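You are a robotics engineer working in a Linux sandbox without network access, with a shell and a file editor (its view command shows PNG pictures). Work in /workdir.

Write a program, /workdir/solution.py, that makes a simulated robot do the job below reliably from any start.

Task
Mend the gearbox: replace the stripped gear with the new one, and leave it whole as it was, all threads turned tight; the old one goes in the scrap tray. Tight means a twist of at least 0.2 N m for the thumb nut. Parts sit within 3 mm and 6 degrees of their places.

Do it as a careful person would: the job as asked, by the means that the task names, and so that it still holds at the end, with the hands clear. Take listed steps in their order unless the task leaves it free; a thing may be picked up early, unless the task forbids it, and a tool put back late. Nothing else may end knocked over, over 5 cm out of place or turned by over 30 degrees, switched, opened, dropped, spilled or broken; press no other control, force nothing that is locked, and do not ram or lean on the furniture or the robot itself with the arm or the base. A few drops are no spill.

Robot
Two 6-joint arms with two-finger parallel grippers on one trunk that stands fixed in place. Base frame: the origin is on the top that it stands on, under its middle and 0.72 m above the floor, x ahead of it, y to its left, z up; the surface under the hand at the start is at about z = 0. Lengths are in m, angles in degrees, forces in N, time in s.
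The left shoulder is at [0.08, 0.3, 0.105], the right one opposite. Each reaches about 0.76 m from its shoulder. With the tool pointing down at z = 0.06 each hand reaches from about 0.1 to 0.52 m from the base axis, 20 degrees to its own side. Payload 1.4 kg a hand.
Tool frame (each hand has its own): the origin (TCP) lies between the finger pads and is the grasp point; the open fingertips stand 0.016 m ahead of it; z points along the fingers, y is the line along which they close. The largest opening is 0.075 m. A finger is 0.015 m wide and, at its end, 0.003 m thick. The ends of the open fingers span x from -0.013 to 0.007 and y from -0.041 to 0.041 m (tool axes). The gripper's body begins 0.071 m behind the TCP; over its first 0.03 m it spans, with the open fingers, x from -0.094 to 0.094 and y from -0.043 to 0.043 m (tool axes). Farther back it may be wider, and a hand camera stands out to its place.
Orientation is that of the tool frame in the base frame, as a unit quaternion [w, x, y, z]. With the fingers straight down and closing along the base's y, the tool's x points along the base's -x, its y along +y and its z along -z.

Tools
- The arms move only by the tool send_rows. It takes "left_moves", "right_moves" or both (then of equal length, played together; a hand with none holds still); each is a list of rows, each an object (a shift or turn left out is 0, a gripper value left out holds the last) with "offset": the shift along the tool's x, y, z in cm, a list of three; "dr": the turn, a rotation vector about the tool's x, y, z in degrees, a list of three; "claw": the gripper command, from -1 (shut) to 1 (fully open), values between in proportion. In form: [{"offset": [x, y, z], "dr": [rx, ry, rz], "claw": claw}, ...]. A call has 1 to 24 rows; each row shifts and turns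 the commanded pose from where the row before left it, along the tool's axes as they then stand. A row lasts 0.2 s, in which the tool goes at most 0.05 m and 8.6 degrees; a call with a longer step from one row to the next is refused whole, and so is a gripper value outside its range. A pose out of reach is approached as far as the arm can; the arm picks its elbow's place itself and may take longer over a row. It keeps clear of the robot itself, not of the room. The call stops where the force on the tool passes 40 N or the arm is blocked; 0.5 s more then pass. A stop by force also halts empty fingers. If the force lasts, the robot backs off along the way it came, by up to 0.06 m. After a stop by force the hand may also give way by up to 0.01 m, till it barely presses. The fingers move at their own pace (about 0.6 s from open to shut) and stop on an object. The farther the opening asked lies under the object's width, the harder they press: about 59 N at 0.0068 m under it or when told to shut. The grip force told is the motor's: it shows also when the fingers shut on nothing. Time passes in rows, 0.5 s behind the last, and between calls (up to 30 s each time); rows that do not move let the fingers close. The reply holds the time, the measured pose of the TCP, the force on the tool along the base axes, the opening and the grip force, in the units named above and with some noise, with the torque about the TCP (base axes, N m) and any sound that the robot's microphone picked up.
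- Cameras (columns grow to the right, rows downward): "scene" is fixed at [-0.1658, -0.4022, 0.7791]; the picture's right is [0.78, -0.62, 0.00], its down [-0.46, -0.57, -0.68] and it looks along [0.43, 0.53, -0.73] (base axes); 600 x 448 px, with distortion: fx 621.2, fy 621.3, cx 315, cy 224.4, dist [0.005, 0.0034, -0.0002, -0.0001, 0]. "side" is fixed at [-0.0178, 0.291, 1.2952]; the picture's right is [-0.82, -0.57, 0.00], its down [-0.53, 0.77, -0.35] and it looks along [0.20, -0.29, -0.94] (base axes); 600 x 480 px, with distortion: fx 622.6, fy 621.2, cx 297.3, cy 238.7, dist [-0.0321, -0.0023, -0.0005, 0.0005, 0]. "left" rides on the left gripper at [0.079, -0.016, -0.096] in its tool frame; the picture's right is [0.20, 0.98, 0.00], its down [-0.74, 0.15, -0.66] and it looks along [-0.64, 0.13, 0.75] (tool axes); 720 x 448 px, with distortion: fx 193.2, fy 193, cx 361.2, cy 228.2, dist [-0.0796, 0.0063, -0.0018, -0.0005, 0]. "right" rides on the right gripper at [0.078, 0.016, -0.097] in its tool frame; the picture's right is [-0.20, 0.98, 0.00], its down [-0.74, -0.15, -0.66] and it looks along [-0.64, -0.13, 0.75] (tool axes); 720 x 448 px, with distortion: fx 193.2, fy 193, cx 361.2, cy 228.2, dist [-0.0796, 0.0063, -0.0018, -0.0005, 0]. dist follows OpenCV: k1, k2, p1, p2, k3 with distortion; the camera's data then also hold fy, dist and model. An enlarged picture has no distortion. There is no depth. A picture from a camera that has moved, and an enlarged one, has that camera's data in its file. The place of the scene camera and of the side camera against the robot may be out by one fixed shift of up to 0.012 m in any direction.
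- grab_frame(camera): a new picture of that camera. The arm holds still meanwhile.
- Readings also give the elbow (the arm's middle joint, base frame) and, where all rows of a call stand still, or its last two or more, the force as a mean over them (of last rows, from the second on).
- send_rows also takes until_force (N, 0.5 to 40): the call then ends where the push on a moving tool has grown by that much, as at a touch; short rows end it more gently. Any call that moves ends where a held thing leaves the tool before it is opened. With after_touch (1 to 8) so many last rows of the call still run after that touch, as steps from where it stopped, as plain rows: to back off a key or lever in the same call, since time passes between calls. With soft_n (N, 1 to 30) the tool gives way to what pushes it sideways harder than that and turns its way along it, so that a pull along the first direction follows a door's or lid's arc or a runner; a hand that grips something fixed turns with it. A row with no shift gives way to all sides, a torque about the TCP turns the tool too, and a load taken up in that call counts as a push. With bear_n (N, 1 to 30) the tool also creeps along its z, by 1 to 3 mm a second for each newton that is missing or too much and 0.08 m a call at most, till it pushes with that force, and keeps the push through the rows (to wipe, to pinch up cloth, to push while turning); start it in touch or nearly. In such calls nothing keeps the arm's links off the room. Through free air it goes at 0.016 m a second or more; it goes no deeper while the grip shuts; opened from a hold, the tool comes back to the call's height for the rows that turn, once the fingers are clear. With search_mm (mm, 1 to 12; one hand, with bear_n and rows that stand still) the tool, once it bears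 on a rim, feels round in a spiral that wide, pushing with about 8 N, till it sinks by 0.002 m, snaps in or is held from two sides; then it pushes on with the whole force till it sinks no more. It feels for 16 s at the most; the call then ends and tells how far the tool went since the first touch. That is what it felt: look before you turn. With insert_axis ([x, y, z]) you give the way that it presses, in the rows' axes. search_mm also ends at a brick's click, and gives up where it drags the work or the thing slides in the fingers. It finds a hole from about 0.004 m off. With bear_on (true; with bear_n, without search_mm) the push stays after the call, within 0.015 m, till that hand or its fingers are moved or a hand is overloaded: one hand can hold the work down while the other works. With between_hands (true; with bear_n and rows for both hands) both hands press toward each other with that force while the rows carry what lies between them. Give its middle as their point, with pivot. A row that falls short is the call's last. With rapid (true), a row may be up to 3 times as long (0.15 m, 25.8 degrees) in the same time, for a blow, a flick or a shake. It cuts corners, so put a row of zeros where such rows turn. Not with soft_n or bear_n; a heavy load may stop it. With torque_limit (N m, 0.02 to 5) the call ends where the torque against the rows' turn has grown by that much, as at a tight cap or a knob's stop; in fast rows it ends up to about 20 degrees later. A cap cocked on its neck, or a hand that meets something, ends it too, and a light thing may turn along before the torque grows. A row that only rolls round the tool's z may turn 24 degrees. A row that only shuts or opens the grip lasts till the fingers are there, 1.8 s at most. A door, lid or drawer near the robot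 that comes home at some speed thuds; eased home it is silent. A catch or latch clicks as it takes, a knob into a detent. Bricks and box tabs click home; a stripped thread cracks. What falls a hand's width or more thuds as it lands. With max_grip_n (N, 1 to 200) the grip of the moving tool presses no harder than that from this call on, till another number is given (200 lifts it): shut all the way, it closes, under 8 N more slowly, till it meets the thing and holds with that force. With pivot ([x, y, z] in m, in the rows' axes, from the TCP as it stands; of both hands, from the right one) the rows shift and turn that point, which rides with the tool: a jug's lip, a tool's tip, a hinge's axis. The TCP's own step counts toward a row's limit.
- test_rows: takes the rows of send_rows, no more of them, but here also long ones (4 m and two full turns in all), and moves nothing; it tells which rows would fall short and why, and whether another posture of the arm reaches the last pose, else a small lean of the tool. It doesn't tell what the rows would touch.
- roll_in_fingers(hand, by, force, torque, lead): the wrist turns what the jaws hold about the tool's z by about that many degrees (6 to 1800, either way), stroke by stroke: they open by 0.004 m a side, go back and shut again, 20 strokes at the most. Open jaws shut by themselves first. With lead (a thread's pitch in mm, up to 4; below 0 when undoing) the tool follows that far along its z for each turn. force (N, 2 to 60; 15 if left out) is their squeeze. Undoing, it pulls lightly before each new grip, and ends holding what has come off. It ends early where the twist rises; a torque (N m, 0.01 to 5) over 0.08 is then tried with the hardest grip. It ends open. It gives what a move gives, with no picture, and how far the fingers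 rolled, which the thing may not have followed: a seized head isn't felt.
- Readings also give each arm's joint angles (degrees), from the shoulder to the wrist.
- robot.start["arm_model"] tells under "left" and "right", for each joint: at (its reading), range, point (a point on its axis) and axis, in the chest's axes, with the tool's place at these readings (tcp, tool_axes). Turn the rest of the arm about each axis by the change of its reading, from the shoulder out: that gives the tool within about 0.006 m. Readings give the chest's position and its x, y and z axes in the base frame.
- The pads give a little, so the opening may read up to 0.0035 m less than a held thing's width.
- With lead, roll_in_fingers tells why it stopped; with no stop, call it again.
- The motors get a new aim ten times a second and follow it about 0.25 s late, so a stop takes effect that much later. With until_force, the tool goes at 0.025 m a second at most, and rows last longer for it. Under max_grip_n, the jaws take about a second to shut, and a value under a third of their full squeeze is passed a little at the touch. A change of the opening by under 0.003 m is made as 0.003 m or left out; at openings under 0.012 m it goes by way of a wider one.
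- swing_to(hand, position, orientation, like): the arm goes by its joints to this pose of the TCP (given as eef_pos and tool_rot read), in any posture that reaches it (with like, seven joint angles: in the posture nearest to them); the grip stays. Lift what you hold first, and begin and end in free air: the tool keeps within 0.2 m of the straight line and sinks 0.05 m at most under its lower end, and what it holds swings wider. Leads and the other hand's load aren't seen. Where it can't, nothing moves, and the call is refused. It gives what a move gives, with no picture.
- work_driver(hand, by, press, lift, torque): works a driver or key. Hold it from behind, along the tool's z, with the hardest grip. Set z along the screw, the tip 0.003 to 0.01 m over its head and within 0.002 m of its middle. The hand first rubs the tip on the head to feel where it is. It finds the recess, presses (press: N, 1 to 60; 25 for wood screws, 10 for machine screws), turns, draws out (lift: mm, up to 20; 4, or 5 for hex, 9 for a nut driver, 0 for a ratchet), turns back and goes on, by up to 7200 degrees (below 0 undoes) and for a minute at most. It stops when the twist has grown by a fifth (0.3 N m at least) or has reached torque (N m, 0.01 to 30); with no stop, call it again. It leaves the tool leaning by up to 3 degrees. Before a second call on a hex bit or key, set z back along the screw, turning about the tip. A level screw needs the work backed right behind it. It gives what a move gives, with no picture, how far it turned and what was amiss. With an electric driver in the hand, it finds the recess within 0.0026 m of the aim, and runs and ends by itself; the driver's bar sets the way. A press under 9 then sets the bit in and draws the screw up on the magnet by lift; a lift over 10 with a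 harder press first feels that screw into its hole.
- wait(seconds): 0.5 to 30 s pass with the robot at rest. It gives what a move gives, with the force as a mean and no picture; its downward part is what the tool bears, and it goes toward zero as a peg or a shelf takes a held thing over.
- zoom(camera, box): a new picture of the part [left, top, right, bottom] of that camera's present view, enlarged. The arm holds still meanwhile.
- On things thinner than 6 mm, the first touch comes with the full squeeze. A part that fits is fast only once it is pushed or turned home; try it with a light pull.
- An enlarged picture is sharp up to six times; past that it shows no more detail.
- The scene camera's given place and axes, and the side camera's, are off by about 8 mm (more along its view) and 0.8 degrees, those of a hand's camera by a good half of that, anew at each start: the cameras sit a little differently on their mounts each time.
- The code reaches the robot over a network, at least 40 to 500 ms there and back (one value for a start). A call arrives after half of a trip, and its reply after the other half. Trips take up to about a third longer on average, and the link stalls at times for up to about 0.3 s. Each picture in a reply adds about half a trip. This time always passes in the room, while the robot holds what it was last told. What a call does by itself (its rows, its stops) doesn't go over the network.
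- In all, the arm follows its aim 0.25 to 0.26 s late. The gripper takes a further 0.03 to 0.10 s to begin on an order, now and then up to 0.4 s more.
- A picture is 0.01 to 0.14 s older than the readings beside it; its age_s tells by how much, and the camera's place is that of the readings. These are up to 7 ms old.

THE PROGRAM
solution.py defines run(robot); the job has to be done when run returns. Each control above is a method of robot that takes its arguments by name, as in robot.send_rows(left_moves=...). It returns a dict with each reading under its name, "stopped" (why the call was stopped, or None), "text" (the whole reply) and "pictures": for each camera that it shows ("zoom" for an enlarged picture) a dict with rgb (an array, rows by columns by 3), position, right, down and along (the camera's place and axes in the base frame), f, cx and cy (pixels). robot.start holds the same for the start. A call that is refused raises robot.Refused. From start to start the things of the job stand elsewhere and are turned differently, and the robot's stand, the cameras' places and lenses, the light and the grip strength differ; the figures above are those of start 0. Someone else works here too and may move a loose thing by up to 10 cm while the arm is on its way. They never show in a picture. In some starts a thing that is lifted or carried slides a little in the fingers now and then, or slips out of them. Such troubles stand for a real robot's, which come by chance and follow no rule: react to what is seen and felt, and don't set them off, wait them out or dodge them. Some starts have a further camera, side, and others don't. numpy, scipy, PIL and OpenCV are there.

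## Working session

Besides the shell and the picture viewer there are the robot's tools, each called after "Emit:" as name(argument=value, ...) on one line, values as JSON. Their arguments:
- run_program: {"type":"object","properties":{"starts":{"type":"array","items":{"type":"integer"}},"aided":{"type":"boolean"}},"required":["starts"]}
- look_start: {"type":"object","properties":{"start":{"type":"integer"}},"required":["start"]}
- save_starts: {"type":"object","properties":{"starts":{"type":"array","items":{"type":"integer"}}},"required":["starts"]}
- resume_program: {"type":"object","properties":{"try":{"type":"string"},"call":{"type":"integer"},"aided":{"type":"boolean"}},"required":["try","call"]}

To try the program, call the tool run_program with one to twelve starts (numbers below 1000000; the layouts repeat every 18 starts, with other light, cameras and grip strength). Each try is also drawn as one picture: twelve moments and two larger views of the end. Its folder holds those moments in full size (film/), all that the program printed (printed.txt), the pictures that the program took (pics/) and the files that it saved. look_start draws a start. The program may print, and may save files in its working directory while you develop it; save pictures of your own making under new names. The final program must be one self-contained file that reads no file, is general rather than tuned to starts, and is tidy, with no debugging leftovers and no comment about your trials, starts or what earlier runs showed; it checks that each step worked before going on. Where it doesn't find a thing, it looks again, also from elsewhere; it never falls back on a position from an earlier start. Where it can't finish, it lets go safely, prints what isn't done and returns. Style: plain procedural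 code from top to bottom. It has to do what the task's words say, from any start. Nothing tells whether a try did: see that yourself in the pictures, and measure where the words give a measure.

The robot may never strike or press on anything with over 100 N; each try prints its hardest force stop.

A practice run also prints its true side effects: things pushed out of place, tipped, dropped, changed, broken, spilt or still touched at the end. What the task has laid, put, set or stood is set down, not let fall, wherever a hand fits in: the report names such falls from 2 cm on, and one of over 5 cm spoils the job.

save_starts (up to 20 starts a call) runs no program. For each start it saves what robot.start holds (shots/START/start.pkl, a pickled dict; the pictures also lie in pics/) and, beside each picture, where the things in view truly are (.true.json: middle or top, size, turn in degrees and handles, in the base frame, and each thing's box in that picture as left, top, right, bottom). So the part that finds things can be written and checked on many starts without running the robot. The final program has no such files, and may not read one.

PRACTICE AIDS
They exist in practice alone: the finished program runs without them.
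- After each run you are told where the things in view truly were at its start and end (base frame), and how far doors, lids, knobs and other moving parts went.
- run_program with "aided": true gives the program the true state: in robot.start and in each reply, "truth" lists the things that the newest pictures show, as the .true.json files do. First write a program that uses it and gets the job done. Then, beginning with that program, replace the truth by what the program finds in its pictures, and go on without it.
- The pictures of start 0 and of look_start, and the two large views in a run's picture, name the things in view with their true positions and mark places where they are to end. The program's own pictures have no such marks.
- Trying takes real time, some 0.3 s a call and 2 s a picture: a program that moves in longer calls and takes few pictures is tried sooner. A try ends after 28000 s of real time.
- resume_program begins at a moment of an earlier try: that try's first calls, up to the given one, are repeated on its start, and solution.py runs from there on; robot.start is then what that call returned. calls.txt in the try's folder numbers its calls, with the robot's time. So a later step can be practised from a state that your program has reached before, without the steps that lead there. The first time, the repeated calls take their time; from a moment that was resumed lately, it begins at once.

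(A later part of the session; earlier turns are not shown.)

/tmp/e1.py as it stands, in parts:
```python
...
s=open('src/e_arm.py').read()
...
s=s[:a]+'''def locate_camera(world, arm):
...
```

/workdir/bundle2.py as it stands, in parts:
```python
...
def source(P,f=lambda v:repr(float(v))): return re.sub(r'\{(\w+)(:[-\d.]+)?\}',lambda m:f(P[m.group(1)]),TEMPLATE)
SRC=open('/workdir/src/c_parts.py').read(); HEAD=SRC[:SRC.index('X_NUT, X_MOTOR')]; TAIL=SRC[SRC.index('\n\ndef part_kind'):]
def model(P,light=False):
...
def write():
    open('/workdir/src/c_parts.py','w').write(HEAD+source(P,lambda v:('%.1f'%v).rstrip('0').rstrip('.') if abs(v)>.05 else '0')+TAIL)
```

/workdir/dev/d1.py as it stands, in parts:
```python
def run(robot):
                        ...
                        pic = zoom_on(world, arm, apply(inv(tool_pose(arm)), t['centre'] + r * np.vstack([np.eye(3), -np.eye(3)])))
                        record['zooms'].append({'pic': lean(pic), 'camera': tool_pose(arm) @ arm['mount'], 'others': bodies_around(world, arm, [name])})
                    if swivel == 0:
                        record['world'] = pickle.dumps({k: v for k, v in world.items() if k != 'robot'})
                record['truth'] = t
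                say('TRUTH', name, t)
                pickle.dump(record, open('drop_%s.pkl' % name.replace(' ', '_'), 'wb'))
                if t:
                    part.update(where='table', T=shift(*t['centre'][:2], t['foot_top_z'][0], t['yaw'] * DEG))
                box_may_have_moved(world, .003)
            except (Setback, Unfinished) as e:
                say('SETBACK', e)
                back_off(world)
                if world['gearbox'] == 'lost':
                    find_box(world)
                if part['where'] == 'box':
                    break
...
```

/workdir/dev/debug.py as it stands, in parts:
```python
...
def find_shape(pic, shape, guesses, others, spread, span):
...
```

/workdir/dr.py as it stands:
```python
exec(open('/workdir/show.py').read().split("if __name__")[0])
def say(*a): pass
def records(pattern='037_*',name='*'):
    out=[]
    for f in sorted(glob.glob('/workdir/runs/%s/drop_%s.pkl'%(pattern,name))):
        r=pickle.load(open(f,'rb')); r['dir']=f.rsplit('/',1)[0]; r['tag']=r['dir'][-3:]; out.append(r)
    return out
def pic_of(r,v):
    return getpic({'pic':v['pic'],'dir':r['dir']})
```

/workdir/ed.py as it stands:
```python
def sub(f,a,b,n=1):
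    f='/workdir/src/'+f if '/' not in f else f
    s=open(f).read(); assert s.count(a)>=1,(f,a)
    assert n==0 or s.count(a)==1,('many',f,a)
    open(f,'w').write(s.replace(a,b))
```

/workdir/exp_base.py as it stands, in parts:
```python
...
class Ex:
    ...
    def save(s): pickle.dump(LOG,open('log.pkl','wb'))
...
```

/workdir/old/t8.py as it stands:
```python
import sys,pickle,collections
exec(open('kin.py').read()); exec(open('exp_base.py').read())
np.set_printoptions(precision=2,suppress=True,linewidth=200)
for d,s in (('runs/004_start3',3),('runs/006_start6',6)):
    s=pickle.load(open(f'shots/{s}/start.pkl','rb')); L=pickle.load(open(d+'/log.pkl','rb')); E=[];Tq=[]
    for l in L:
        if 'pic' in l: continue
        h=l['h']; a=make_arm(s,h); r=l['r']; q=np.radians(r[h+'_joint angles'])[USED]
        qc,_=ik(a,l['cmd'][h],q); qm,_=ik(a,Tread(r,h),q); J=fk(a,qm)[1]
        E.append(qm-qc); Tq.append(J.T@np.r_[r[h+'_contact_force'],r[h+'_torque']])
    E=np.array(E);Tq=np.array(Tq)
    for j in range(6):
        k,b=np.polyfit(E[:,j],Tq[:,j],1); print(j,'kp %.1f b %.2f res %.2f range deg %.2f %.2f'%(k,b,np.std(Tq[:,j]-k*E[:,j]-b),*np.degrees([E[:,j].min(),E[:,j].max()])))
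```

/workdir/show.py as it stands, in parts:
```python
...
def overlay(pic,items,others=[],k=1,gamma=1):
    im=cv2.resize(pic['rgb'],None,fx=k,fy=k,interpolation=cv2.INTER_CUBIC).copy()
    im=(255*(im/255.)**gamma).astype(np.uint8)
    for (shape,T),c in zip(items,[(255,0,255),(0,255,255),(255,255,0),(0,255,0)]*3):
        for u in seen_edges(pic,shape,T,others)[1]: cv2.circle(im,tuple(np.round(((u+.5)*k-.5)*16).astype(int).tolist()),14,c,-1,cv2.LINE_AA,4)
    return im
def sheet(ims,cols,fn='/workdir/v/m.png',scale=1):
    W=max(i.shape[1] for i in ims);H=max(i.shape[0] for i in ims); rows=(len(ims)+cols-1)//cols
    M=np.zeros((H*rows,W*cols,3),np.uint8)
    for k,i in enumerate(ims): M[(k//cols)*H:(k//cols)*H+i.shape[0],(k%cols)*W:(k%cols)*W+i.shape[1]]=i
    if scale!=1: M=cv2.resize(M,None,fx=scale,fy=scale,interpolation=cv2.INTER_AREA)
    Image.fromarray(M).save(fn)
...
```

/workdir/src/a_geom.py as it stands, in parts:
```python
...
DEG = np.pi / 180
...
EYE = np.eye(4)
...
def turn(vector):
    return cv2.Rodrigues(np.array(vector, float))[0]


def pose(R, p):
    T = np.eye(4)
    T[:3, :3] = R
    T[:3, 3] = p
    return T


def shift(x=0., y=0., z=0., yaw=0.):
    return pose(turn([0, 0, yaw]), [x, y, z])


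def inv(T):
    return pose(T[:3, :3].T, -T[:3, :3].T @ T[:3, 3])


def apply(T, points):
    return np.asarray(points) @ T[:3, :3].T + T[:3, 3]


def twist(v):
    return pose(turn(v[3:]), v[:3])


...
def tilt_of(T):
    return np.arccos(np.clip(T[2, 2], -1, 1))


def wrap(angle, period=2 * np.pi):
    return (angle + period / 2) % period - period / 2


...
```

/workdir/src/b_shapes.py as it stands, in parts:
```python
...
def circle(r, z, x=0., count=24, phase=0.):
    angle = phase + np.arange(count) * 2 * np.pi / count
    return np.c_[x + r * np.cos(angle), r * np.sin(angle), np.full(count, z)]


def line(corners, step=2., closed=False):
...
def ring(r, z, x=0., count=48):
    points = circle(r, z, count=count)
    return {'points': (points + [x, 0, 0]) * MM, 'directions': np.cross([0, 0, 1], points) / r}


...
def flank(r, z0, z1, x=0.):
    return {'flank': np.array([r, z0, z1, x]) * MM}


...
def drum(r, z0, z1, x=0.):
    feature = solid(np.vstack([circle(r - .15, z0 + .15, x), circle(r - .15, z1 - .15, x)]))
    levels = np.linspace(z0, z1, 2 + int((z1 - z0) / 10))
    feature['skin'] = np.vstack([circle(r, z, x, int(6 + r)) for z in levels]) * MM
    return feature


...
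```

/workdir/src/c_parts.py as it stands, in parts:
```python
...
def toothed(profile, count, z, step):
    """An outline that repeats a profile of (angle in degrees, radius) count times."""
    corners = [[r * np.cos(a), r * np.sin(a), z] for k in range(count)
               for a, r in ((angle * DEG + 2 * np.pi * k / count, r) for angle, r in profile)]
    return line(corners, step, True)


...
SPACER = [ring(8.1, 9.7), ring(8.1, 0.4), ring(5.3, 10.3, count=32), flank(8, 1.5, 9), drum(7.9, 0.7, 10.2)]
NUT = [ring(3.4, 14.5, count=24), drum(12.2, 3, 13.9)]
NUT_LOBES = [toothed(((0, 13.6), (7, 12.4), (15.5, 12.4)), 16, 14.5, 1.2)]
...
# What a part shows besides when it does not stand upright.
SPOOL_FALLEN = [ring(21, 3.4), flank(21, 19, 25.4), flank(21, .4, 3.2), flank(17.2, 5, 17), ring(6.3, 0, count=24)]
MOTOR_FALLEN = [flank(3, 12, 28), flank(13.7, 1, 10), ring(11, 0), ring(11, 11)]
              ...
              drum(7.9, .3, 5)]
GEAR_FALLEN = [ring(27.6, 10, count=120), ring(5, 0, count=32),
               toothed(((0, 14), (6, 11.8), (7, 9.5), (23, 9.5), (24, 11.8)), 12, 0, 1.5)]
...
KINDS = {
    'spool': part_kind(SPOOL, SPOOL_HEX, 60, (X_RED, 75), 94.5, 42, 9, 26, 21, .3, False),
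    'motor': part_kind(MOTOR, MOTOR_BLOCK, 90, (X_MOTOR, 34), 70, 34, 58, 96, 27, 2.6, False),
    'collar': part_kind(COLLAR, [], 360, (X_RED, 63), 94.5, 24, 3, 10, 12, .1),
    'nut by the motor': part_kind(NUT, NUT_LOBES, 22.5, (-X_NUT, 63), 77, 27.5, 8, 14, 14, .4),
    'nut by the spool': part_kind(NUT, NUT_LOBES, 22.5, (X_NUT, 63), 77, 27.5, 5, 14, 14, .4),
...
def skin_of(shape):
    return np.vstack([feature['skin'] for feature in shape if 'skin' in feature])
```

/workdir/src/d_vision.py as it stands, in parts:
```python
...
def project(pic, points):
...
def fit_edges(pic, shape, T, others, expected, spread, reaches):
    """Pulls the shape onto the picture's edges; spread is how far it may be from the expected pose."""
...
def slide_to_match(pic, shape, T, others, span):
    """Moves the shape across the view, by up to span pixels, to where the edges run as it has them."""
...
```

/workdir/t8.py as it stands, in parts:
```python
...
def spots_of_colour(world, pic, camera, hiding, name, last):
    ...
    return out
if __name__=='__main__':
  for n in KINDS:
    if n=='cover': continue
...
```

```bash
cd /workdir && cat > t9.py <<'EOF'
exec(open('/workdir/t8.py').read().split("if __name__=='__main__':\n  for n")[0])
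def attitudes(name):
    tilts = {'motor': (0, 62, 93, 120), 'collar': (0, 30, 60, 90), 'spacer': (0, 30, 60, 90)}.get(name, (0, 28, 58, 90, 122, 152, 180))
    return [turn([0, 0, bearing]) @ turn([0, tilt * DEG, 0]) for tilt in tilts
            for bearing in np.linspace(0, 2 * np.pi, 2 + round((24 if name == 'motor' else 12) * np.sin(tilt * DEG)))[1:]]
def whole(name):
    kind=KINDS[name]; return kind['body']+kind['detail']+kind['fallen']
PERIOD=lambda name: 30*DEG if 'gear' in name else KINDS[name]['period']
def merit(fit): return fit['good']*(fit['share']-.3)/max(fit['share'],.01)
def fit_any_way(pic, camera, name, point, others, supports=(0,)):
    kind=KINDS[name]; skin=skin_of(kind['body']+kind['fallen'])-kind['waist']; shape=whole(name); eye=camera[:3,3]
    fits=[]
    for support in supports:
      for R in attitudes(name):
        z=support-(skin@R[2]).min()
        c=eye+(point-eye)*(z-eye[2])/(point[2]-eye[2])
        guess=inv(camera)@pose(R,c-R@kind['waist'])
        T=slide_to_match(pic,shape,guess,others,(.006+.15*kind['height'])*pic['f']/guess[2,3])
        fits.append(fit_edges(pic,shape,T,others,T,[.006]*3+[.3]*3,(12,6)))
    fits.sort(key=lambda f:-f['score'])
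    best=[]
    over=shift(*kind['waist'])@twist([0,0,0,np.pi,0,0])@shift(*-kind['waist'])
    for f in fits[:6]:
        for flip in (EYE,over):
            for k in (0,.25,.5,.75) if PERIOD(name)<6 else (0,):
                T=f['T']@flip@shift(yaw=k*PERIOD(name))
                best.append(find_shape(pic,shape,[T],others,[.006]*3+[.2]*3,.004))
    best.sort(key=lambda f:-f['score'])
    return best
if __name__=='__main__':
  ims=[]
  for n in sys.argv[1:]:
    for r in records(name=n):
        t=r['truth']; n=r['name']
        if not t or t['centre'][2]<0: continue
        w=pickle.loads(r['world']); s=[]
        for v,z in zip(r['views'],r['zooms']):
            B=spots_of_colour(w,pic_of(r,v),v['camera'],v['hiding'],n,r['last'])
            pic=pic_of(r,z); cam=z['camera']
            e=v['camera'][:3,3]; c=np.array(t['centre']); g=(e+(c-e)*(e[2]-.01)/(e[2]-c[2]))[:2]
            p=min(B,key=lambda b:np.linalg.norm(b[1]-g))[1]
            if np.linalg.norm(p-g)>.04: s.append('no blob'); continue
            t0=time.time(); F=fit_any_way(pic,cam,n,np.r_[p,.01],z['others'][:1],(0,.06) if t['foot_top_z'][0]>.03 else (0,)); t0=time.time()-t0
            T=cam@F[0]['T']; tl=tilt_of(T)/DEG; tt=t['tilt']
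            if n in('collar','spacer'): tl,tt=min(tl,180-tl),min(tt,180-tt)
            ax=lambda f:(abs if n in('collar','spacer') else float)(f['T'][:3,2]@F[0]['T'][:3,2])
            riv=[f for f in F if ax(f)<.9]
            low=apply(T,skin_of(whole(n)))[:,2].min()*1000
            bad=abs(tl-tt)>8
            s.append('%s t%3d sh%.2f sc%.2f riv %.2f z%3d'%('BAD' if bad else '   ',tl,F[0]['share'],F[0]['score'],riv[0]['score'] if riv else 0,low))
            if bad:
                im=overlay(pic,[(whole(n),F[0]['T'])],gamma=.8); h,ww=im.shape[:2]; ims.append(cv2.resize(im[:,ww//2-h//2:ww//2+h//2],(300,300),interpolation=cv2.INTER_AREA)); cv2.putText(ims[-1],'%s t%d>%d'%(r['tag'],tt,tl),(3,14),0,.5,(255,255,255),1)
        print('%-9s'%n[:9],r['tag'],'t%3d'%t['tilt'],' | '.join(s),'%.1fs'%t0,flush=True)
  if ims: sheet(ims[:18],6,'/workdir/v/bad_%s.png'%sys.argv[1][:5])
EOF
(python3 t9.py spool motor collar spacer > /tmp/a.txt &  python3 t9.py nut_by_the_motor nut_by_the_spool blue_gear stripped_gear new_gear > /tmp/b.txt; wait); cat /tmp/a.txt /tmp/b.txt
```

```text
spool     200 t 90     t 91 sh0.49 sc0.47 riv 0.36 z  1 |     t 88 sh0.56 sc0.53 riv 0.36 z  2 |     t 91 sh0.52 sc0.50 riv 0.34 z  0 2.1s
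spool     201 t180     t179 sh0.75 sc0.71 riv 0.65 z  1 |     t179 sh0.75 sc0.71 riv 0.66 z  0 |     t179 sh0.73 sc0.69 riv 0.66 z  0 1.9s
spool     202 t  0     t  0 sh0.88 sc0.84 riv 0.59 z  1 |     t  0 sh0.80 sc0.77 riv 0.66 z  1 |     t  0 sh0.84 sc0.80 riv 0.66 z  1 1.6s
spool     205 t  0     t  0 sh0.84 sc0.80 riv 0.56 z  0 |     t  0 sh0.82 sc0.78 riv 0.60 z -2 |     t  0 sh0.81 sc0.77 riv 0.59 z -3 1.6s
spool     206 t  0     t  0 sh0.82 sc0.78 riv 0.59 z  1 |     t  0 sh0.82 sc0.78 riv 0.58 z  1 |     t  0 sh0.79 sc0.76 riv 0.58 z  1 1.5s
spool     212 t180 BAD t  0 sh0.77 sc0.73 riv 0.68 z  0 | BAD t  0 sh0.74 sc0.71 riv 0.67 z  1 |     t179 sh0.74 sc0.70 riv 0.62 z  1 1.9s
motor     200 t 93     t 95 sh0.60 sc0.59 riv 0.31 z  0 |     t 93 sh0.59 sc0.58 riv 0.31 z -1 |     t 93 sh0.57 sc0.55 riv 0.25 z -1 3.6s
motor     201 t 93     t 94 sh0.61 sc0.60 riv 0.33 z -4 |     t 93 sh0.62 sc0.61 riv 0.29 z -3 |     t 94 sh0.60 sc0.58 riv 0.31 z -3 3.5s
motor     202 t  0     t  0 sh0.67 sc0.65 riv 0.37 z  0 |     t  5 sh0.51 sc0.48 riv 0.30 z -5 |     t  0 sh0.60 sc0.58 riv 0.32 z  0 3.2s
motor     203 t 93 no blob |     t 92 sh0.56 sc0.55 riv 0.30 z  0 |     t 92 sh0.49 sc0.48 riv 0.28 z -3 3.4s
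motor     204 t 93     t 92 sh0.63 sc0.61 riv 0.34 z -3 |     t 94 sh0.62 sc0.61 riv 0.30 z -2 |     t 93 sh0.66 sc0.65 riv 0.28 z  0 2.8s
motor     205 t  0     t  0 sh0.60 sc0.58 riv 0.30 z -1 |     t  0 sh0.64 sc0.61 riv 0.32 z -1 |     t  0 sh0.57 sc0.55 riv 0.29 z  0 3.3s
motor     206 t 93     t 92 sh0.55 sc0.54 riv 0.29 z -3 |     t 92 sh0.47 sc0.46 riv 0.33 z -4 |     t 92 sh0.53 sc0.52 riv 0.21 z -2 3.2s
motor     212 t 93 no blob |     t 94 sh0.67 sc0.66 riv 0.31 z  0 |     t 93 sh0.63 sc0.62 riv 0.37 z -1 3.2s
collar    200 t  0     t  0 sh0.76 sc0.71 riv 0.47 z  3 |     t  0 sh0.79 sc0.73 riv 0.50 z  2 |     t  1 sh0.71 sc0.66 riv 0.44 z  2 0.5s
collar    201 t180     t  0 sh0.80 sc0.75 riv 0.48 z  2 |     t  0 sh0.82 sc0.77 riv 0.00 z  2 |     t  0 sh0.83 sc0.77 riv 0.00 z  0 0.6s
collar    202 t 90 no blob |     t 87 sh0.53 sc0.50 riv 0.22 z  7 |     t 89 sh0.66 sc0.62 riv 0.34 z  5 0.6s
collar    203 t  0     t  0 sh0.83 sc0.77 riv 0.00 z  3 |     t  1 sh0.83 sc0.77 riv 0.00 z  4 |     t  0 sh0.81 sc0.75 riv 0.39 z  3 0.5s
collar    204 t  0 BAD t 10 sh0.78 sc0.72 riv 0.41 z  0 | BAD t 15 sh0.74 sc0.69 riv 0.41 z  0 |     t  0 sh0.79 sc0.73 riv 0.34 z  6 0.5s
collar    205 t180     t  0 sh0.72 sc0.67 riv 0.49 z -1 |     t  0 sh0.69 sc0.65 riv 0.48 z  0 |     t  0 sh0.70 sc0.65 riv 0.48 z  0 0.6s
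collar    206 t 90     t 89 sh0.66 sc0.62 riv 0.28 z  2 |     t 89 sh0.62 sc0.58 riv 0.48 z  3 |     t 86 sh0.61 sc0.58 riv 0.23 z  6 0.5s
collar    212 t 90     t 87 sh0.65 sc0.61 riv 0.31 z  6 |     t 88 sh0.68 sc0.63 riv 0.47 z  2 |     t 89 sh0.67 sc0.62 riv 0.26 z  2 0.6s
spacer    200 t180     t  1 sh0.85 sc0.78 riv 0.00 z  0 |     t  0 sh0.80 sc0.74 riv 0.00 z -2 | BAD t 14 sh0.82 sc0.76 riv 0.00 z-11 0.5s
spacer    201 t  0     t  0 sh0.84 sc0.78 riv 0.55 z -3 |     t  0 sh0.84 sc0.78 riv 0.56 z -2 |     t  0 sh0.83 sc0.77 riv 0.54 z -2 0.6s
spacer    202 t  0 BAD t 12 sh0.59 sc0.52 riv 0.47 z -4 | BAD t 14 sh0.82 sc0.76 riv 0.53 z -8 |     t  1 sh0.81 sc0.75 riv 0.57 z  0 0.6s
spacer    203 t180 BAD t 13 sh0.78 sc0.72 riv 0.50 z-11 |     t  0 sh0.77 sc0.71 riv 0.00 z -3 | BAD t 15 sh0.79 sc0.73 riv 0.45 z-13 0.5s
spacer    204 t 90     t 88 sh0.70 sc0.65 riv 0.36 z  0 |     t 88 sh0.76 sc0.71 riv 0.54 z  1 |     t 89 sh0.74 sc0.69 riv 0.36 z  1 0.6s
spacer    205 t  0     t  1 sh0.76 sc0.71 riv 0.54 z -3 |     t  0 sh0.78 sc0.73 riv 0.54 z -1 |     t  1 sh0.77 sc0.71 riv 0.52 z -2 0.7s
spacer    212 t180     t  0 sh0.81 sc0.75 riv 0.57 z  0 |     t  2 sh0.77 sc0.72 riv 0.58 z -2 |     t  0 sh0.81 sc0.75 riv 0.57 z -1 0.8s
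nut by th 200 t  0     t  1 sh0.68 sc0.64 riv 0.56 z  3 |     t  3 sh0.64 sc0.60 riv 0.54 z 10 |     t  0 sh0.78 sc0.73 riv 0.57 z  1 1.7s
nut by th 201 t  0     t  3 sh0.67 sc0.63 riv 0.37 z  8 |     t  3 sh0.61 sc0.58 riv 0.32 z  8 | BAD t 13 sh0.77 sc0.73 riv 0.45 z -2 1.7s
nut by th 202 t134     t139 sh0.58 sc0.56 riv 0.55 z  8 | BAD t 45 sh0.59 sc0.55 riv 0.47 z 14 | BAD t 44 sh0.58 sc0.54 riv 0.46 z 13 1.4s
nut by th 203 t180 BAD t  3 sh0.52 sc0.49 riv 0.46 z  2 | BAD t  1 sh0.50 sc0.47 riv 0.44 z  6 | BAD t  4 sh0.57 sc0.54 riv 0.54 z -4 1.5s
nut by th 204 t  0     t  2 sh0.59 sc0.56 riv 0.46 z 69 |     t  0 sh0.64 sc0.60 riv 0.42 z 71 |     t  1 sh0.77 sc0.72 riv 0.54 z 62 1.8s
nut by th 205 t180 BAD t 14 sh0.56 sc0.53 riv 0.51 z  2 | BAD t  4 sh0.55 sc0.52 riv 0.49 z  5 | BAD t 13 sh0.59 sc0.56 riv 0.55 z  1 1.8s
nut by th 206 t  0     t  3 sh0.60 sc0.57 riv 0.30 z  7 |     t  0 sh0.60 sc0.57 riv 0.32 z 10 |     t  1 sh0.65 sc0.61 riv 0.37 z  3 1.3s
nut by th 212 t  0     t  2 sh0.63 sc0.60 riv 0.49 z  6 |     t  3 sh0.64 sc0.60 riv 0.39 z  6 |     t  3 sh0.58 sc0.55 riv 0.43 z  8 1.4s
nut by th 200 t180 BAD t  5 sh0.62 sc0.58 riv 0.57 z  7 | BAD t165 sh0.67 sc0.64 riv 0.61 z  4 |     t179 sh0.63 sc0.60 riv 0.60 z  5 1.6s
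nut by th 201 t  0 BAD t 13 sh0.64 sc0.61 riv 0.40 z  4 |     t  1 sh0.66 sc0.62 riv 0.51 z 12 |     t  0 sh0.80 sc0.76 riv 0.43 z  0 1.6s
nut by th 202 t180 BAD t  2 sh0.58 sc0.54 riv 0.48 z  1 | BAD t  2 sh0.58 sc0.55 riv 0.52 z  0 | BAD t111 sh0.52 sc0.50 riv 0.39 z  2 1.6s
nut by th 203 t  0 BAD t 12 sh0.67 sc0.63 riv 0.39 z  7 |     t  4 sh0.75 sc0.70 riv 0.47 z  1 | BAD t 14 sh0.62 sc0.59 riv 0.39 z  5 1.5s
nut by th 204 t  0     t  7 sh0.71 sc0.67 riv 0.38 z 11 |     t  1 sh0.79 sc0.75 riv 0.45 z  3 |     t  0 sh0.65 sc0.61 riv 0.32 z 13 1.6s
nut by th 205 t  0 BAD t  9 sh0.64 sc0.60 riv 0.32 z  7 |     t  4 sh0.63 sc0.59 riv 0.41 z  4 |     t  3 sh0.61 sc0.58 riv 0.34 z  8 1.7s
nut by th 206 t  0     t  3 sh0.63 sc0.59 riv 0.34 z 10 |     t  4 sh0.61 sc0.58 riv 0.44 z 10 |     t  0 sh0.65 sc0.61 riv 0.33 z 11 1.6s
nut by th 212 t180 BAD t  2 sh0.55 sc0.52 riv 0.49 z  2 | BAD t  0 sh0.57 sc0.54 riv 0.50 z  8 | BAD t  2 sh0.66 sc0.62 riv 0.55 z  0 1.6s
blue gear 200 t  5     t  4 sh0.61 sc0.58 riv 0.39 z -3 |     t  4 sh0.57 sc0.55 riv 0.39 z -3 |     t  4 sh0.57 sc0.55 riv 0.38 z -3 2.3s
blue gear 201 t  0     t  0 sh0.63 sc0.61 riv 0.41 z -3 |     t  0 sh0.60 sc0.58 riv 0.39 z -2 |     t  0 sh0.64 sc0.61 riv 0.43 z -4 2.5s
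blue gear 202 t  0     t  0 sh0.56 sc0.54 riv 0.36 z  3 |     t  0 sh0.55 sc0.53 riv 0.34 z  3 |     t  0 sh0.52 sc0.51 riv 0.34 z  4 3.6s
blue gear 203 t  5     t  4 sh0.62 sc0.60 riv 0.40 z  0 |     t  4 sh0.63 sc0.61 riv 0.39 z  0 |     t  4 sh0.63 sc0.61 riv 0.40 z  0 2.8s
blue gear 204 t 20     t 20 sh0.65 sc0.62 riv 0.40 z -1 |     t 19 sh0.63 sc0.60 riv 0.38 z -2 |     t 20 sh0.67 sc0.64 riv 0.46 z -2 2.7s
blue gear 205 t  0     t  0 sh0.57 sc0.55 riv 0.35 z -2 |     t  0 sh0.57 sc0.55 riv 0.34 z -1 |     t  0 sh0.58 sc0.56 riv 0.35 z -2 3.1s
blue gear 206 t  0     t  0 sh0.56 sc0.54 riv 0.36 z  0 |     t  0 sh0.59 sc0.57 riv 0.34 z  0 |     t  0 sh0.56 sc0.54 riv 0.37 z  2 2.6s
blue gear 212 t 65     t 60 sh0.26 sc0.25 riv 0.24 z  2 | BAD t 88 sh0.27 sc0.26 riv 0.23 z  1 | BAD t 29 sh0.23 sc0.22 riv 0.22 z  2 2.7s
stripped  200 t  8     t  7 sh0.70 sc0.68 riv 0.45 z -1 |     t  7 sh0.72 sc0.69 riv 0.44 z -1 |     t  7 sh0.69 sc0.67 riv 0.43 z -2 2.2s
stripped  201 t 17     t 17 sh0.62 sc0.60 riv 0.39 z -2 |     t 17 sh0.58 sc0.55 riv 0.34 z -3 |     t 17 sh0.53 sc0.50 riv 0.38 z -2 2.1s
stripped  202 t 27     t 26 sh0.69 sc0.67 riv 0.41 z  0 |     t 27 sh0.60 sc0.58 riv 0.38 z  0 | BAD t 82 sh0.28 sc0.27 riv 0.19 z 14 2.2s
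stripped  203 t  0     t  0 sh0.71 sc0.69 riv 0.43 z -1 |     t  0 sh0.75 sc0.73 riv 0.46 z  0 |     t  0 sh0.71 sc0.69 riv 0.43 z -1 2.3s
stripped  204 t180     t179 sh0.46 sc0.44 riv 0.41 z  4 |     t178 sh0.45 sc0.44 riv 0.42 z  5 |     t179 sh0.47 sc0.45 riv 0.41 z  4 2.0s
stripped  205 t  0     t  0 sh0.59 sc0.56 riv 0.35 z -3 |     t  0 sh0.56 sc0.54 riv 0.35 z -2 |     t  1 sh0.55 sc0.53 riv 0.33 z -3 2.6s
stripped  206 t  0     t  0 sh0.51 sc0.49 riv 0.32 z  9 |     t  0 sh0.51 sc0.49 riv 0.31 z  9 |     t  0 sh0.51 sc0.49 riv 0.34 z  9 1.9s
stripped  212 t176     t175 sh0.63 sc0.61 riv 0.52 z -1 |     t175 sh0.57 sc0.55 riv 0.44 z  0 |     t175 sh0.57 sc0.55 riv 0.47 z  0 2.2s
new gear  201 t 18     t 20 sh0.40 sc0.39 riv 0.33 z -3 |     t 19 sh0.46 sc0.44 riv 0.33 z -3 |     t 19 sh0.46 sc0.43 riv 0.26 z -3 2.1s
new gear  203 t  0 BAD t 89 sh0.19 sc0.18 riv 0.18 z  0 |     t  0 sh0.70 sc0.68 riv 0.45 z  0 |     t  0 sh0.69 sc0.66 riv 0.44 z  0 1.8s
new gear  204 t  0     t  1 sh0.66 sc0.64 riv 0.39 z -2 |     t  0 sh0.63 sc0.61 riv 0.38 z  0 |     t  1 sh0.63 sc0.61 riv 0.40 z -2 2.2s
new gear  205 t  0     t  1 sh0.57 sc0.55 riv 0.35 z -1 |     t  1 sh0.61 sc0.59 riv 0.35 z  0 |     t  0 sh0.56 sc0.54 riv 0.36 z -1 2.2s
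new gear  206 t  0     t  0 sh0.65 sc0.63 riv 0.38 z  0 |     t  0 sh0.61 sc0.59 riv 0.41 z  0 |     t  0 sh0.64 sc0.62 riv 0.38 z  0 2.3s
```

```bash
cd /workdir && cat > t10.py <<'EOF'
"""tune model parameters on pictures of known attitude"""
exec(open('/workdir/t9.py').read().split("if __name__=='__main__':\n  ims")[0])
def cases(names,tilts):
    out=[]
    for n in names:
        for r in records(name=n):
            t=r['truth']
            if t and t['tilt'] in tilts and abs(t['centre'][2])<.03:
                w=pickle.loads(r['world'])
                for v,z in zip(r['views'],r['zooms']):
                    B=spots_of_colour(w,pic_of(r,v),v['camera'],v['hiding'],r['name'],r['last'])
                    p=min(B,key=lambda b:np.linalg.norm(b[1]-t['centre'][:2]))[1]
                    out.append({'pic':pic_of(r,z),'cam':z['camera'],'tilt':t['tilt'],'p':p,'tag':r['tag'],'name':r['name'],'hand':z['others'][:1]})
    return out
def start(c,shape,period):
    H=KINDS[c['name']]['height']; eye=c['cam'][:3,3]; p=np.r_[c['p'],.01]; m=eye+(p-eye)*(H/2-eye[2])/(p[2]-eye[2])
    G=[inv(c['cam'])@pose(turn([0,c['tilt']*DEG,0]),m)@shift(z=-H/2,yaw=k*period/4) for k in range(4)]
    f=find_shape(c['pic'],shape,G,c['hand'],[.01,.01,.002,.02,.02,.3],.008); c['T']=f['T']; return f
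def value(C,shape):
    F=[fit_edges(c['pic'],shape,c['T'],c['hand'],c['T'],[.003,.003,.001,.01,.01,.1],(5,3)) for c in C]
    return np.mean([f['share'] for f in F]),F
def tune(C,make,P,period,steps=(.4,.2)):
    for c in C: start(c,make(P),period)
    best,F=value(C,make(P)); print(best)
    for st in steps:
        for k in P:
            for d in (st,-st):
                while True:
                    Q=dict(P); Q[k]=round(P[k]+d*(4 if k[0] in 'a' else 1.5 if k[0]=='z' else .5),2); v,G=value(C,make(Q))
                    if v>best+.0005: best,P,F=v,Q,G
                    else: break
        print(round(best,3),P,flush=True)
    return P,F
def tiles(C,F,shape,fn,half=70):
    ims=[]
    for c,f in zip(C,F):
        im=overlay(c['pic'],[(shape,f['T'])],k=3,gamma=.8); u=(project(c['pic'],apply(f['T'],[0,0,KINDS[c['name']]['height']/2]))*3).astype(int)
        ims.append(cv2.resize(cv2.getRectSubPix(im,(6*half,6*half),(float(u[0]),float(u[1]))),(400,400),interpolation=cv2.INTER_AREA)); cv2.putText(ims[-1],'%s %.2f'%(c['tag'],f['share']),(3,14),0,.5,(255,255,255),1)
    sheet(ims,4,fn)
if __name__=='__main__':
  if sys.argv[1]=='nut':
    C=cases(['nut_by_the_motor','nut_by_the_spool'],(180,))
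    def make(P): return [toothed(((0,P['rt']),(P['a'],P['rv']),(22.5-P['a'],P['rv'])),16,P['zl'],1.2),toothed(((0,P['rt']),(P['a'],P['rv']),(22.5-P['a'],P['rv'])),16,P['zt'],1.2),ring(P['rb'],P['zb'],count=64),ring(P['rh'],0,count=24),drum(12.2,5,13.9),drum(7.9,.5,5)]
    P,F=tune(C,make,dict(rt=13.6,rv=12.4,a=7,zl=5,zt=14,rb=8.1,zb=0,rh=3.5),22.5*DEG)
    tiles(C[::2][:8],F[::2],make(P),'/workdir/v/m.png')
  else:
    C=cases(['spool'],(180,))
    def make(P): return [ring(P['r'],P['z0'],count=64),ring(P['r'],P['z1']),ring(P['r'],P['z2']),ring(P['r'],P['z3']),line(circle(P['h'],0,count=6),1.,True),drum(20.8,19,25.4),drum(20.8,.5,3.),drum(17,3.5,19)]
    P,F=tune(C,make,dict(r=21,z0=0,z1=3.4,z2=18.6,z3=25.7,h=6.8),60*DEG)
    tiles(C[:8],F,make(P),'/workdir/v/m2.png',110)
EOF
(python3 t10.py nut > /tmp/a.txt & python3 t10.py spool >/tmp/b.txt; wait); cat /tmp/a.txt /tmp/b.txt; python3 -c "
from PIL import Image
a=Image.open('/workdir/v/m.png');b=Image.open('/workdir/v/m2.png');c=Image.new('RGB',(1600,a.height+400));c.paste(a,(0,0));c.paste(b.crop((0,0,1600,400)),(0,a.height));c.save('/workdir/v/m.png')"
```

```text
0.5317188256648598
0.614 {'rt': 13.6, 'rv': 12.6, 'a': 8.6, 'zl': 3.8, 'zt': 12.8, 'rb': 8.1, 'zb': -0.6, 'rh': 3.3}
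0.623 {'rt': 13.7, 'rv': 12.6, 'a': 9.4, 'zl': 3.5, 'zt': 12.8, 'rb': 8.1, 'zb': -0.6, 'rh': 3.3}
0.7525557484988578
0.766 {'r': 21, 'z0': 0, 'z1': 3.4, 'z2': 18.6, 'z3': 25.7, 'h': 6.6}
0.807 {'r': 20.8, 'z0': -0.3, 'z1': 3.1, 'z2': 18.3, 'z3': 25.1, 'h': 6.6}
```

View /workdir/v/m.png

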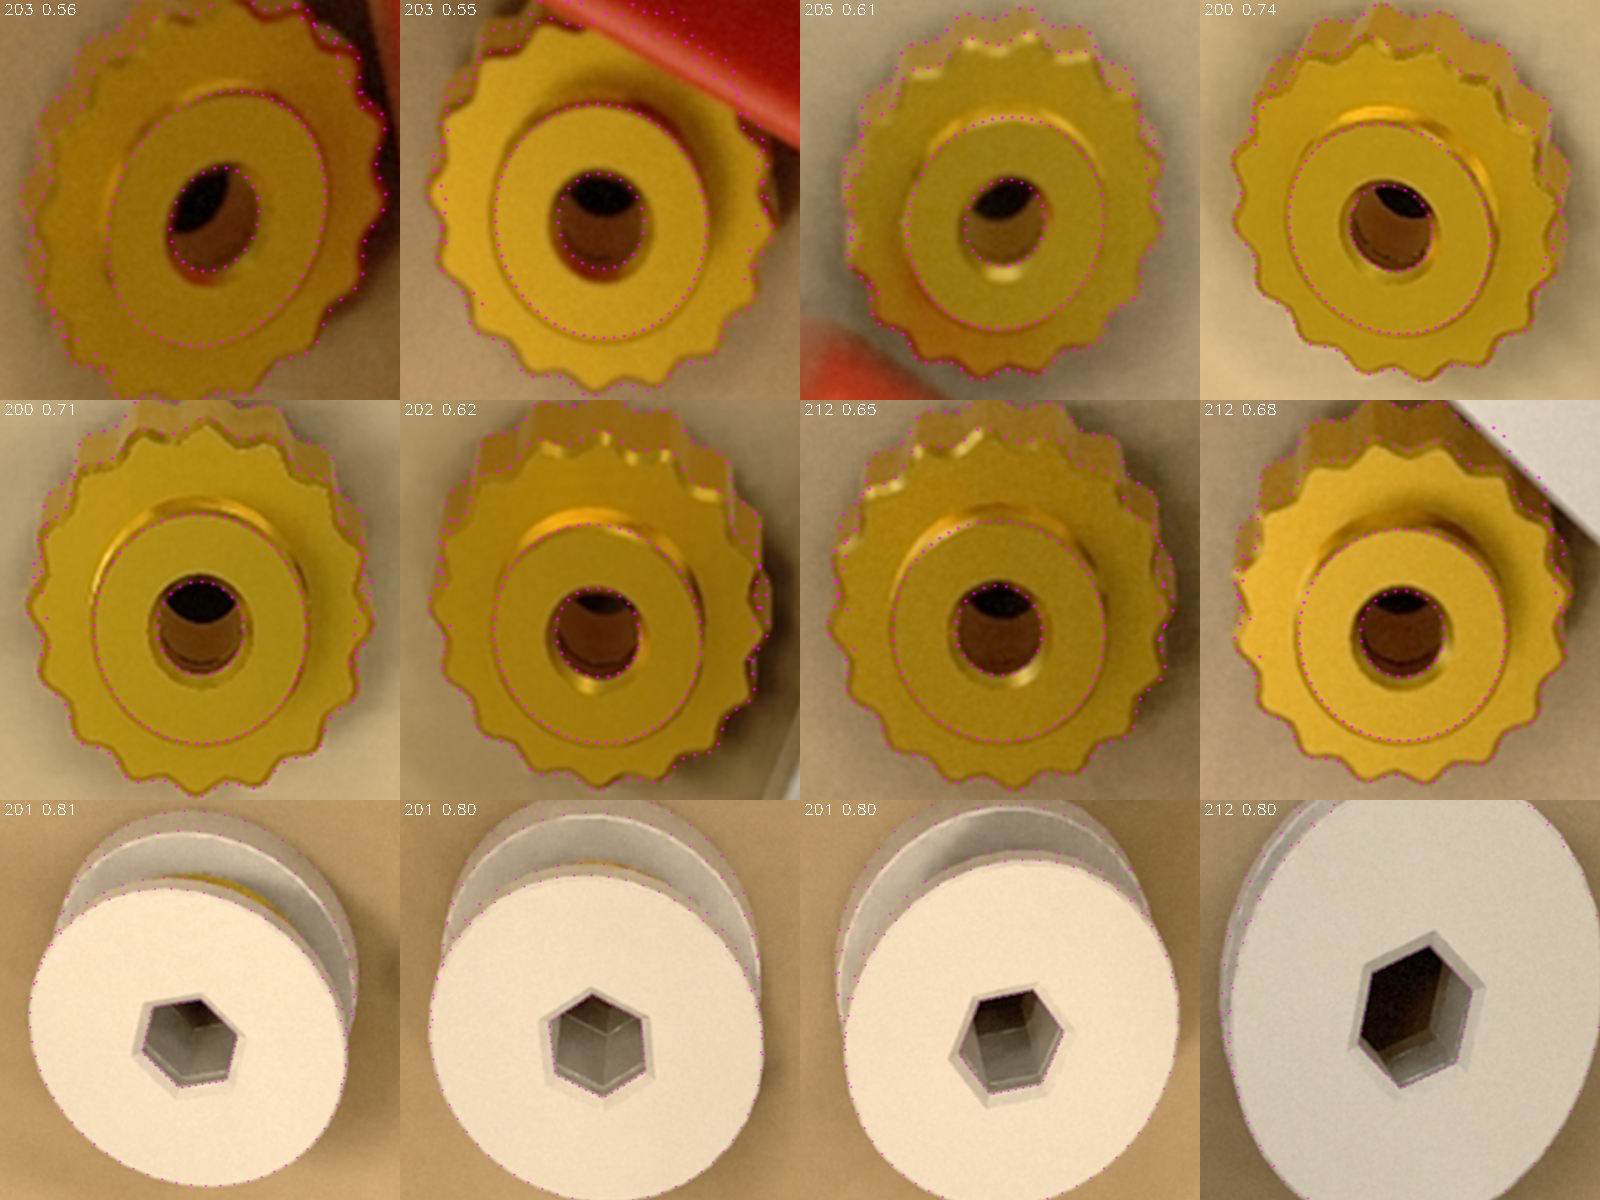

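```bash
cd /workdir && python3 - <<'EOF'
from ed import sub
s=open('src/c_parts.py').read()
a=s.index("SPOOL_FALLEN ="); b=s.index("GEAR_FALLEN =")
s=s[:a]+'''SPOOL_FALLEN = [ring(20.9, 3.3), flank(21, 19, 25.4), flank(21, .4, 3.2), flank(17.2, 5, 17),
                line(circle(6.6, .3, count=6), 1., True), line(circle(8, 0, count=6), 1., True)]
MOTOR_FALLEN = [flank(3, 12, 28), flank(13.7, 1, 10)]
NUT_FALLEN = [toothed(((0, 13.7), (9, 12.6), (13.5, 12.6)), 16, 4.4, 1.2), flank(13.1, 5.5, 13.5), flank(8, .5, 4),
              ring(8.1, 0, count=64), ring(3.3, .3, count=24), drum(7.9, .5, 5)]
'''+s[b:]
open('src/c_parts.py','w').write(s)
sub('c_parts.py',"drum(12.2, 3, 13.9)]","drum(12.2, 4.4, 13.9), drum(7.9, .5, 4.4)]")
sub('c_parts.py',", ring(3.3, .3, count=24), drum(7.9, .5, 5)]",", ring(3.3, .3, count=24)]")
s=open('t9.py').read()
a=s.index("def merit"); b=s.index("if __name__=='__main__':\n  ims")
s=s[:a]+'''def merit(fit): return (fit['score'] - .3) * fit['good'] / max(fit['share'], .01)
def levelled(T, name):
    axis=T[:3,2]; tilt=tilt_of(T); rest=np.round(tilt/(np.pi/2))*np.pi/2
    about=np.cross([0,0,1],axis); about/=np.linalg.norm(about)+1e-12
    w=apply(T,KINDS[name]['waist'])
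    return shift(*w)@pose(turn(about*(rest-tilt)),[0,0,0])@shift(*-w)@T
def fit_any_way(pic, camera, name, point, others, supports=(0,)):
    kind=KINDS[name]; skin=skin_of(kind['body'])-kind['waist']; shape=whole(name); eye=camera[:3,3]
    fits=[]
    for support in supports:
      for R in attitudes(name):
        z=support-(skin@R[2]).min()
        c=eye+(point-eye)*(z-eye[2])/(point[2]-eye[2])
        guess=inv(camera)@pose(R,c-R@kind['waist'])
        T=slide_to_match(pic,shape,guess,others,(.006+.2*max(kind['height'],kind['girth']))*pic['f']/guess[2,3])
        fits.append(fit_edges(pic,shape,T,others,T,[.006]*3+[.3]*3,(12,6)))
    fits.sort(key=lambda f:-f['score'])
    best=[]
    over=shift(z=kind['height'])@twist([0,0,0,np.pi,0,0])
    for f in fits[:5]:
        for T,leeway in ((f['T'],.2),(f['T']@over,.2),(inv(camera)@levelled(camera@f['T'],name),.03),(inv(camera)@levelled(camera@f['T']@over,name),.03)):
            for k in (0,.25,.5,.75) if PERIOD(name)<6 else (0,):
                g=find_shape(pic,shape,[T@shift(yaw=k*PERIOD(name))],others,[.006]*3+[leeway]*2+[.2],.004)
                g['merit']=merit(g)*(1.1 if abs(wrap(tilt_of(camera@g['T']),np.pi/2))<4*DEG else 1)
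                best.append(g)
    best.sort(key=lambda f:-f['merit'])
    return best
'''+s[b:]
s=s.replace("sh%.2f sc%.2f riv %.2f z%3d'%('BAD' if bad else '   ',tl,F[0]['share'],F[0]['score'],riv[0]['score']","sh%.2f m%3d riv%3d z%3d'%('BAD' if bad else '   ',tl,F[0]['share'],F[0]['merit'],riv[0]['merit']")
open('t9.py','w').write(s)
EOF
(python3 t9.py spool collar spacer blue_gear > /tmp/a.txt &  python3 t9.py nut_by_the_motor nut_by_the_spool  stripped_gear  > /tmp/b.txt; wait); cat /tmp/a.txt /tmp/b.txt
```

```text
spool     200 t 90     t 91 sh0.54 m 65 riv 57 z  2 |     t 89 sh0.55 m 56 riv 39 z  2 |     t 88 sh0.44 m 30 riv 19 z -9 3.1s
spool     201 t180     t179 sh0.69 m 94 riv 76 z  0 |     t179 sh0.69 m 95 riv 78 z  0 |     t179 sh0.69 m 95 riv 79 z  0 3.2s
spool     202 t  0     t  0 sh0.87 m119 riv 59 z  1 |     t  0 sh0.79 m 95 riv 75 z  1 |     t  0 sh0.83 m105 riv 71 z  1 3.1s
spool     205 t  0     t  0 sh0.83 m111 riv 51 z  0 |     t  0 sh0.81 m105 riv 60 z -2 |     t  0 sh0.80 m102 riv 59 z -2 3.3s
spool     206 t  0     t  0 sh0.81 m104 riv 60 z  1 |     t  0 sh0.80 m102 riv 56 z  1 |     t  0 sh0.78 m 99 riv 60 z  1 3.4s
spool     212 t180     t179 sh0.75 m104 riv 88 z  0 |     t179 sh0.72 m 99 riv 85 z  1 |     t179 sh0.74 m104 riv 85 z  1 3.1s
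collar    200 t  0     t  0 sh0.76 m 61 riv 23 z  3 |     t  0 sh0.80 m 65 riv 42 z  2 |     t  1 sh0.71 m 53 riv 18 z  2 0.7s
collar    201 t180     t  0 sh0.81 m 67 riv 23 z  2 |     t  0 sh0.83 m 70 riv  0 z  2 |     t  0 sh0.84 m 71 riv  0 z  0 0.7s
collar    202 t 90 no blob |     t 87 sh0.53 m 41 riv-11 z  7 |     t 89 sh0.66 m 47 riv  5 z  5 0.7s
collar    203 t  0     t  0 sh0.84 m 71 riv  0 z  3 |     t  1 sh0.84 m 71 riv  0 z  4 |     t  0 sh0.81 m 67 riv  0 z  3 1.0s
collar    204 t  0     t  0 sh0.78 m 62 riv  0 z  5 |     t  0 sh0.71 m 53 riv  0 z  7 |     t  0 sh0.79 m 65 riv  0 z  5 0.8s
collar    205 t180     t  1 sh0.71 m 55 riv 25 z -2 |     t  0 sh0.69 m 52 riv 23 z  0 |     t  0 sh0.70 m 53 riv 24 z  0 0.7s
collar    206 t 90     t 89 sh0.66 m 48 riv -2 z  2 |     t 89 sh0.62 m 46 riv 25 z  3 |     t 86 sh0.61 m 54 riv -9 z  7 0.8s
collar    212 t 90     t 87 sh0.65 m 60 riv  1 z  6 |     t 88 sh0.68 m 55 riv 22 z  2 |     t 89 sh0.67 m 54 riv -5 z  2 0.7s
spacer    200 t180     t  0 sh0.86 m 66 riv  0 z -1 |     t  0 sh0.80 m 59 riv  0 z -1 |     t  0 sh0.81 m 60 riv  0 z -2 0.7s
spacer    201 t  0     t  0 sh0.84 m 65 riv 31 z -3 |     t  0 sh0.84 m 65 riv 32 z -2 |     t  0 sh0.83 m 64 riv 30 z -2 0.9s
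spacer    202 t  0     t  0 sh0.88 m 43 riv  7 z  1 |     t  0 sh0.79 m 58 riv  0 z  1 |     t  0 sh0.82 m 62 riv 33 z  0 0.6s
spacer    203 t180 BAD t 13 sh0.78 m 53 riv  0 z-11 |     t  0 sh0.78 m 56 riv  0 z -3 |     t  1 sh0.76 m 55 riv 27 z -4 0.6s
spacer    204 t 90     t 88 sh0.70 m 50 riv  5 z  0 |     t 88 sh0.76 m 55 riv 30 z  1 |     t 89 sh0.72 m 60 riv  0 z  1 0.9s
spacer    205 t  0     t  1 sh0.76 m 55 riv 30 z -4 |     t  0 sh0.78 m 57 riv 29 z -1 |     t  1 sh0.77 m 55 riv 26 z -2 0.7s
spacer    212 t180     t  0 sh0.81 m 61 riv 33 z  0 |     t  1 sh0.80 m 58 riv  0 z  0 |     t  0 sh0.81 m 60 riv 33 z -1 0.6s
blue gear 200 t  5     t  4 sh0.61 m 79 riv 27 z -3 |     t  4 sh0.57 m 69 riv 28 z -3 |     t  4 sh0.57 m 70 riv 26 z -3 3.5s
blue gear 201 t  0     t  0 sh0.63 m 93 riv 39 z -3 |     t  0 sh0.60 m 85 riv 35 z -2 |     t  0 sh0.64 m 95 riv 45 z -4 3.7s
blue gear 202 t  0     t  0 sh0.57 m 76 riv 22 z  3 |     t  0 sh0.55 m 70 riv 16 z  3 |     t  0 sh0.53 m 64 riv 15 z  4 3.4s
blue gear 203 t  5     t  4 sh0.62 m 82 riv 38 z  0 |     t  4 sh0.63 m 85 riv 38 z  0 |     t  4 sh0.63 m 85 riv 34 z  0 3.2s
blue gear 204 t 20     t 20 sh0.63 m 84 riv 31 z -1 |     t 19 sh0.63 m 83 riv 28 z -2 |     t 20 sh0.67 m 93 riv 52 z -2 3.2s
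blue gear 205 t  0     t  0 sh0.57 m 77 riv 15 z -2 |     t  0 sh0.57 m 75 riv 16 z -1 |     t  0 sh0.59 m 80 riv 16 z -2 3.3s
blue gear 206 t  0     t  0 sh0.56 m 72 riv 22 z  0 |     t  0 sh0.59 m 81 riv 14 z  0 |     t  0 sh0.57 m 75 riv 22 z  1 3.8s
blue gear 212 t 65 BAD t 93 sh0.31 m  0 riv-11 z  7 | BAD t 88 sh0.27 m-12 riv-22 z  1 | BAD t  0 sh0.52 m 61 riv  9 z 12 3.3s
nut by th 200 t  0     t  0 sh0.71 m 77 riv 41 z  2 |     t  0 sh0.66 m 65 riv 35 z  5 |     t  0 sh0.78 m 88 riv 44 z  1 2.9s
nut by th 201 t  0 BAD t 13 sh0.69 m 76 riv 34 z  6 |     t  3 sh0.62 m 59 riv 30 z  9 | BAD t 12 sh0.80 m100 riv 49 z -1 3.2s
nut by th 202 t134     t137 sh0.67 m 86 riv 64 z  5 |     t137 sh0.47 m 37 riv 24 z  0 |     t138 sh0.51 m 47 riv 27 z  3 2.8s
nut by th 203 t180     t178 sh0.55 m 63 riv 42 z  7 |     t178 sh0.51 m 52 riv 36 z  6 |     t179 sh0.59 m 72 riv 49 z  5 2.8s
nut by th 204 t  0     t  0 sh0.59 m 52 riv 26 z 65 |     t  3 sh0.58 m 50 riv 28 z 67 |     t  1 sh0.78 m 87 riv 29 z 63 3.3s
nut by th 205 t180     t179 sh0.61 m 75 riv 58 z  6 |     t178 sh0.59 m 71 riv 59 z  7 |     t179 sh0.65 m 87 riv 65 z  7 2.9s
nut by th 206 t  0     t  3 sh0.61 m 54 riv 29 z  7 |     t  3 sh0.61 m 56 riv 26 z  7 | BAD t 17 sh0.64 m 68 riv 35 z -3 3.3s
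nut by th 212 t  0     t  1 sh0.62 m 59 riv 48 z  0 |     t  1 sh0.64 m 62 riv 21 z  0 |     t  0 sh0.60 m 55 riv 16 z  0 3.2s
nut by th 200 t180     t179 sh0.68 m 97 riv 58 z  7 |     t179 sh0.73 m107 riv 69 z  7 |     t179 sh0.73 m109 riv 65 z  6 2.8s
nut by th 201 t  0 BAD t 15 sh0.69 m 76 riv 42 z  2 |     t  2 sh0.64 m 62 riv 31 z 10 | BAD t 13 sh0.77 m 94 riv 46 z -1 3.4s
nut by th 202 t180     t178 sh0.59 m 72 riv 54 z  5 |     t178 sh0.62 m 79 riv 52 z  5 | BAD t111 sh0.51 m 46 riv 21 z 19 3.1s
nut by th 203 t  0 BAD t 12 sh0.72 m 82 riv 44 z  8 |     t  1 sh0.82 m 97 riv 61 z  0 | BAD t 14 sh0.65 m 69 riv 40 z  7 3.1s
nut by th 204 t  0     t  6 sh0.73 m 83 riv 53 z 11 | BAD t 13 sh0.77 m 94 riv 50 z  2 |     t  3 sh0.64 m 61 riv 33 z 11 3.0s
nut by th 205 t  0 BAD t  9 sh0.66 m 70 riv 32 z  9 | BAD t 12 sh0.60 m 59 riv 37 z  6 | BAD t 15 sh0.60 m 59 riv 30 z  6 2.6s
nut by th 206 t  0     t  0 sh0.64 m 61 riv 29 z  5 |     t  0 sh0.61 m 55 riv 24 z  5 |     t  0 sh0.65 m 62 riv 32 z  5 2.9s
nut by th 212 t180     t179 sh0.60 m 74 riv 51 z  7 |     t179 sh0.61 m 77 riv 43 z  7 |     t178 sh0.65 m 87 riv 65 z  6 2.7s
stripped  200 t  8     t  7 sh0.70 m100 riv 47 z -1 |     t  7 sh0.72 m107 riv 46 z -1 |     t  7 sh0.69 m 99 riv 43 z -2 3.4s
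stripped  201 t 17     t 17 sh0.62 m 81 riv 30 z -2 |     t 17 sh0.58 m 70 riv 13 z -3 |     t 17 sh0.53 m 54 riv 34 z -2 3.3s
stripped  202 t 27     t 26 sh0.69 m 99 riv 34 z  0 |     t 27 sh0.60 m 78 riv 25 z  0 | BAD t  9 sh0.25 m-16 riv-30 z  0 3.2s
stripped  203 t  0     t  0 sh0.71 m117 riv 47 z -1 |     t  0 sh0.75 m128 riv 59 z  0 |     t  0 sh0.72 m117 riv 47 z -1 3.4s
stripped  204 t180     t179 sh0.46 m 52 riv 33 z  4 |     t178 sh0.45 m 49 riv 35 z  5 |     t179 sh0.47 m 56 riv 37 z  4 3.7s
stripped  205 t  0     t  0 sh0.59 m 79 riv 15 z -3 |     t  0 sh0.56 m 73 riv 17 z -2 |     t  1 sh0.54 m 67 riv  8 z -3 3.4s
stripped  206 t  0     t  0 sh0.51 m 59 riv  8 z  9 |     t  0 sh0.51 m 58 riv  5 z  9 |     t  0 sh0.52 m 61 riv 48 z  9 3.0s
stripped  212 t176     t176 sh0.61 m103 riv 63 z -1 |     t176 sh0.61 m 99 riv 48 z  0 |     t176 sh0.56 m 80 riv 49 z  0 3.6s
```

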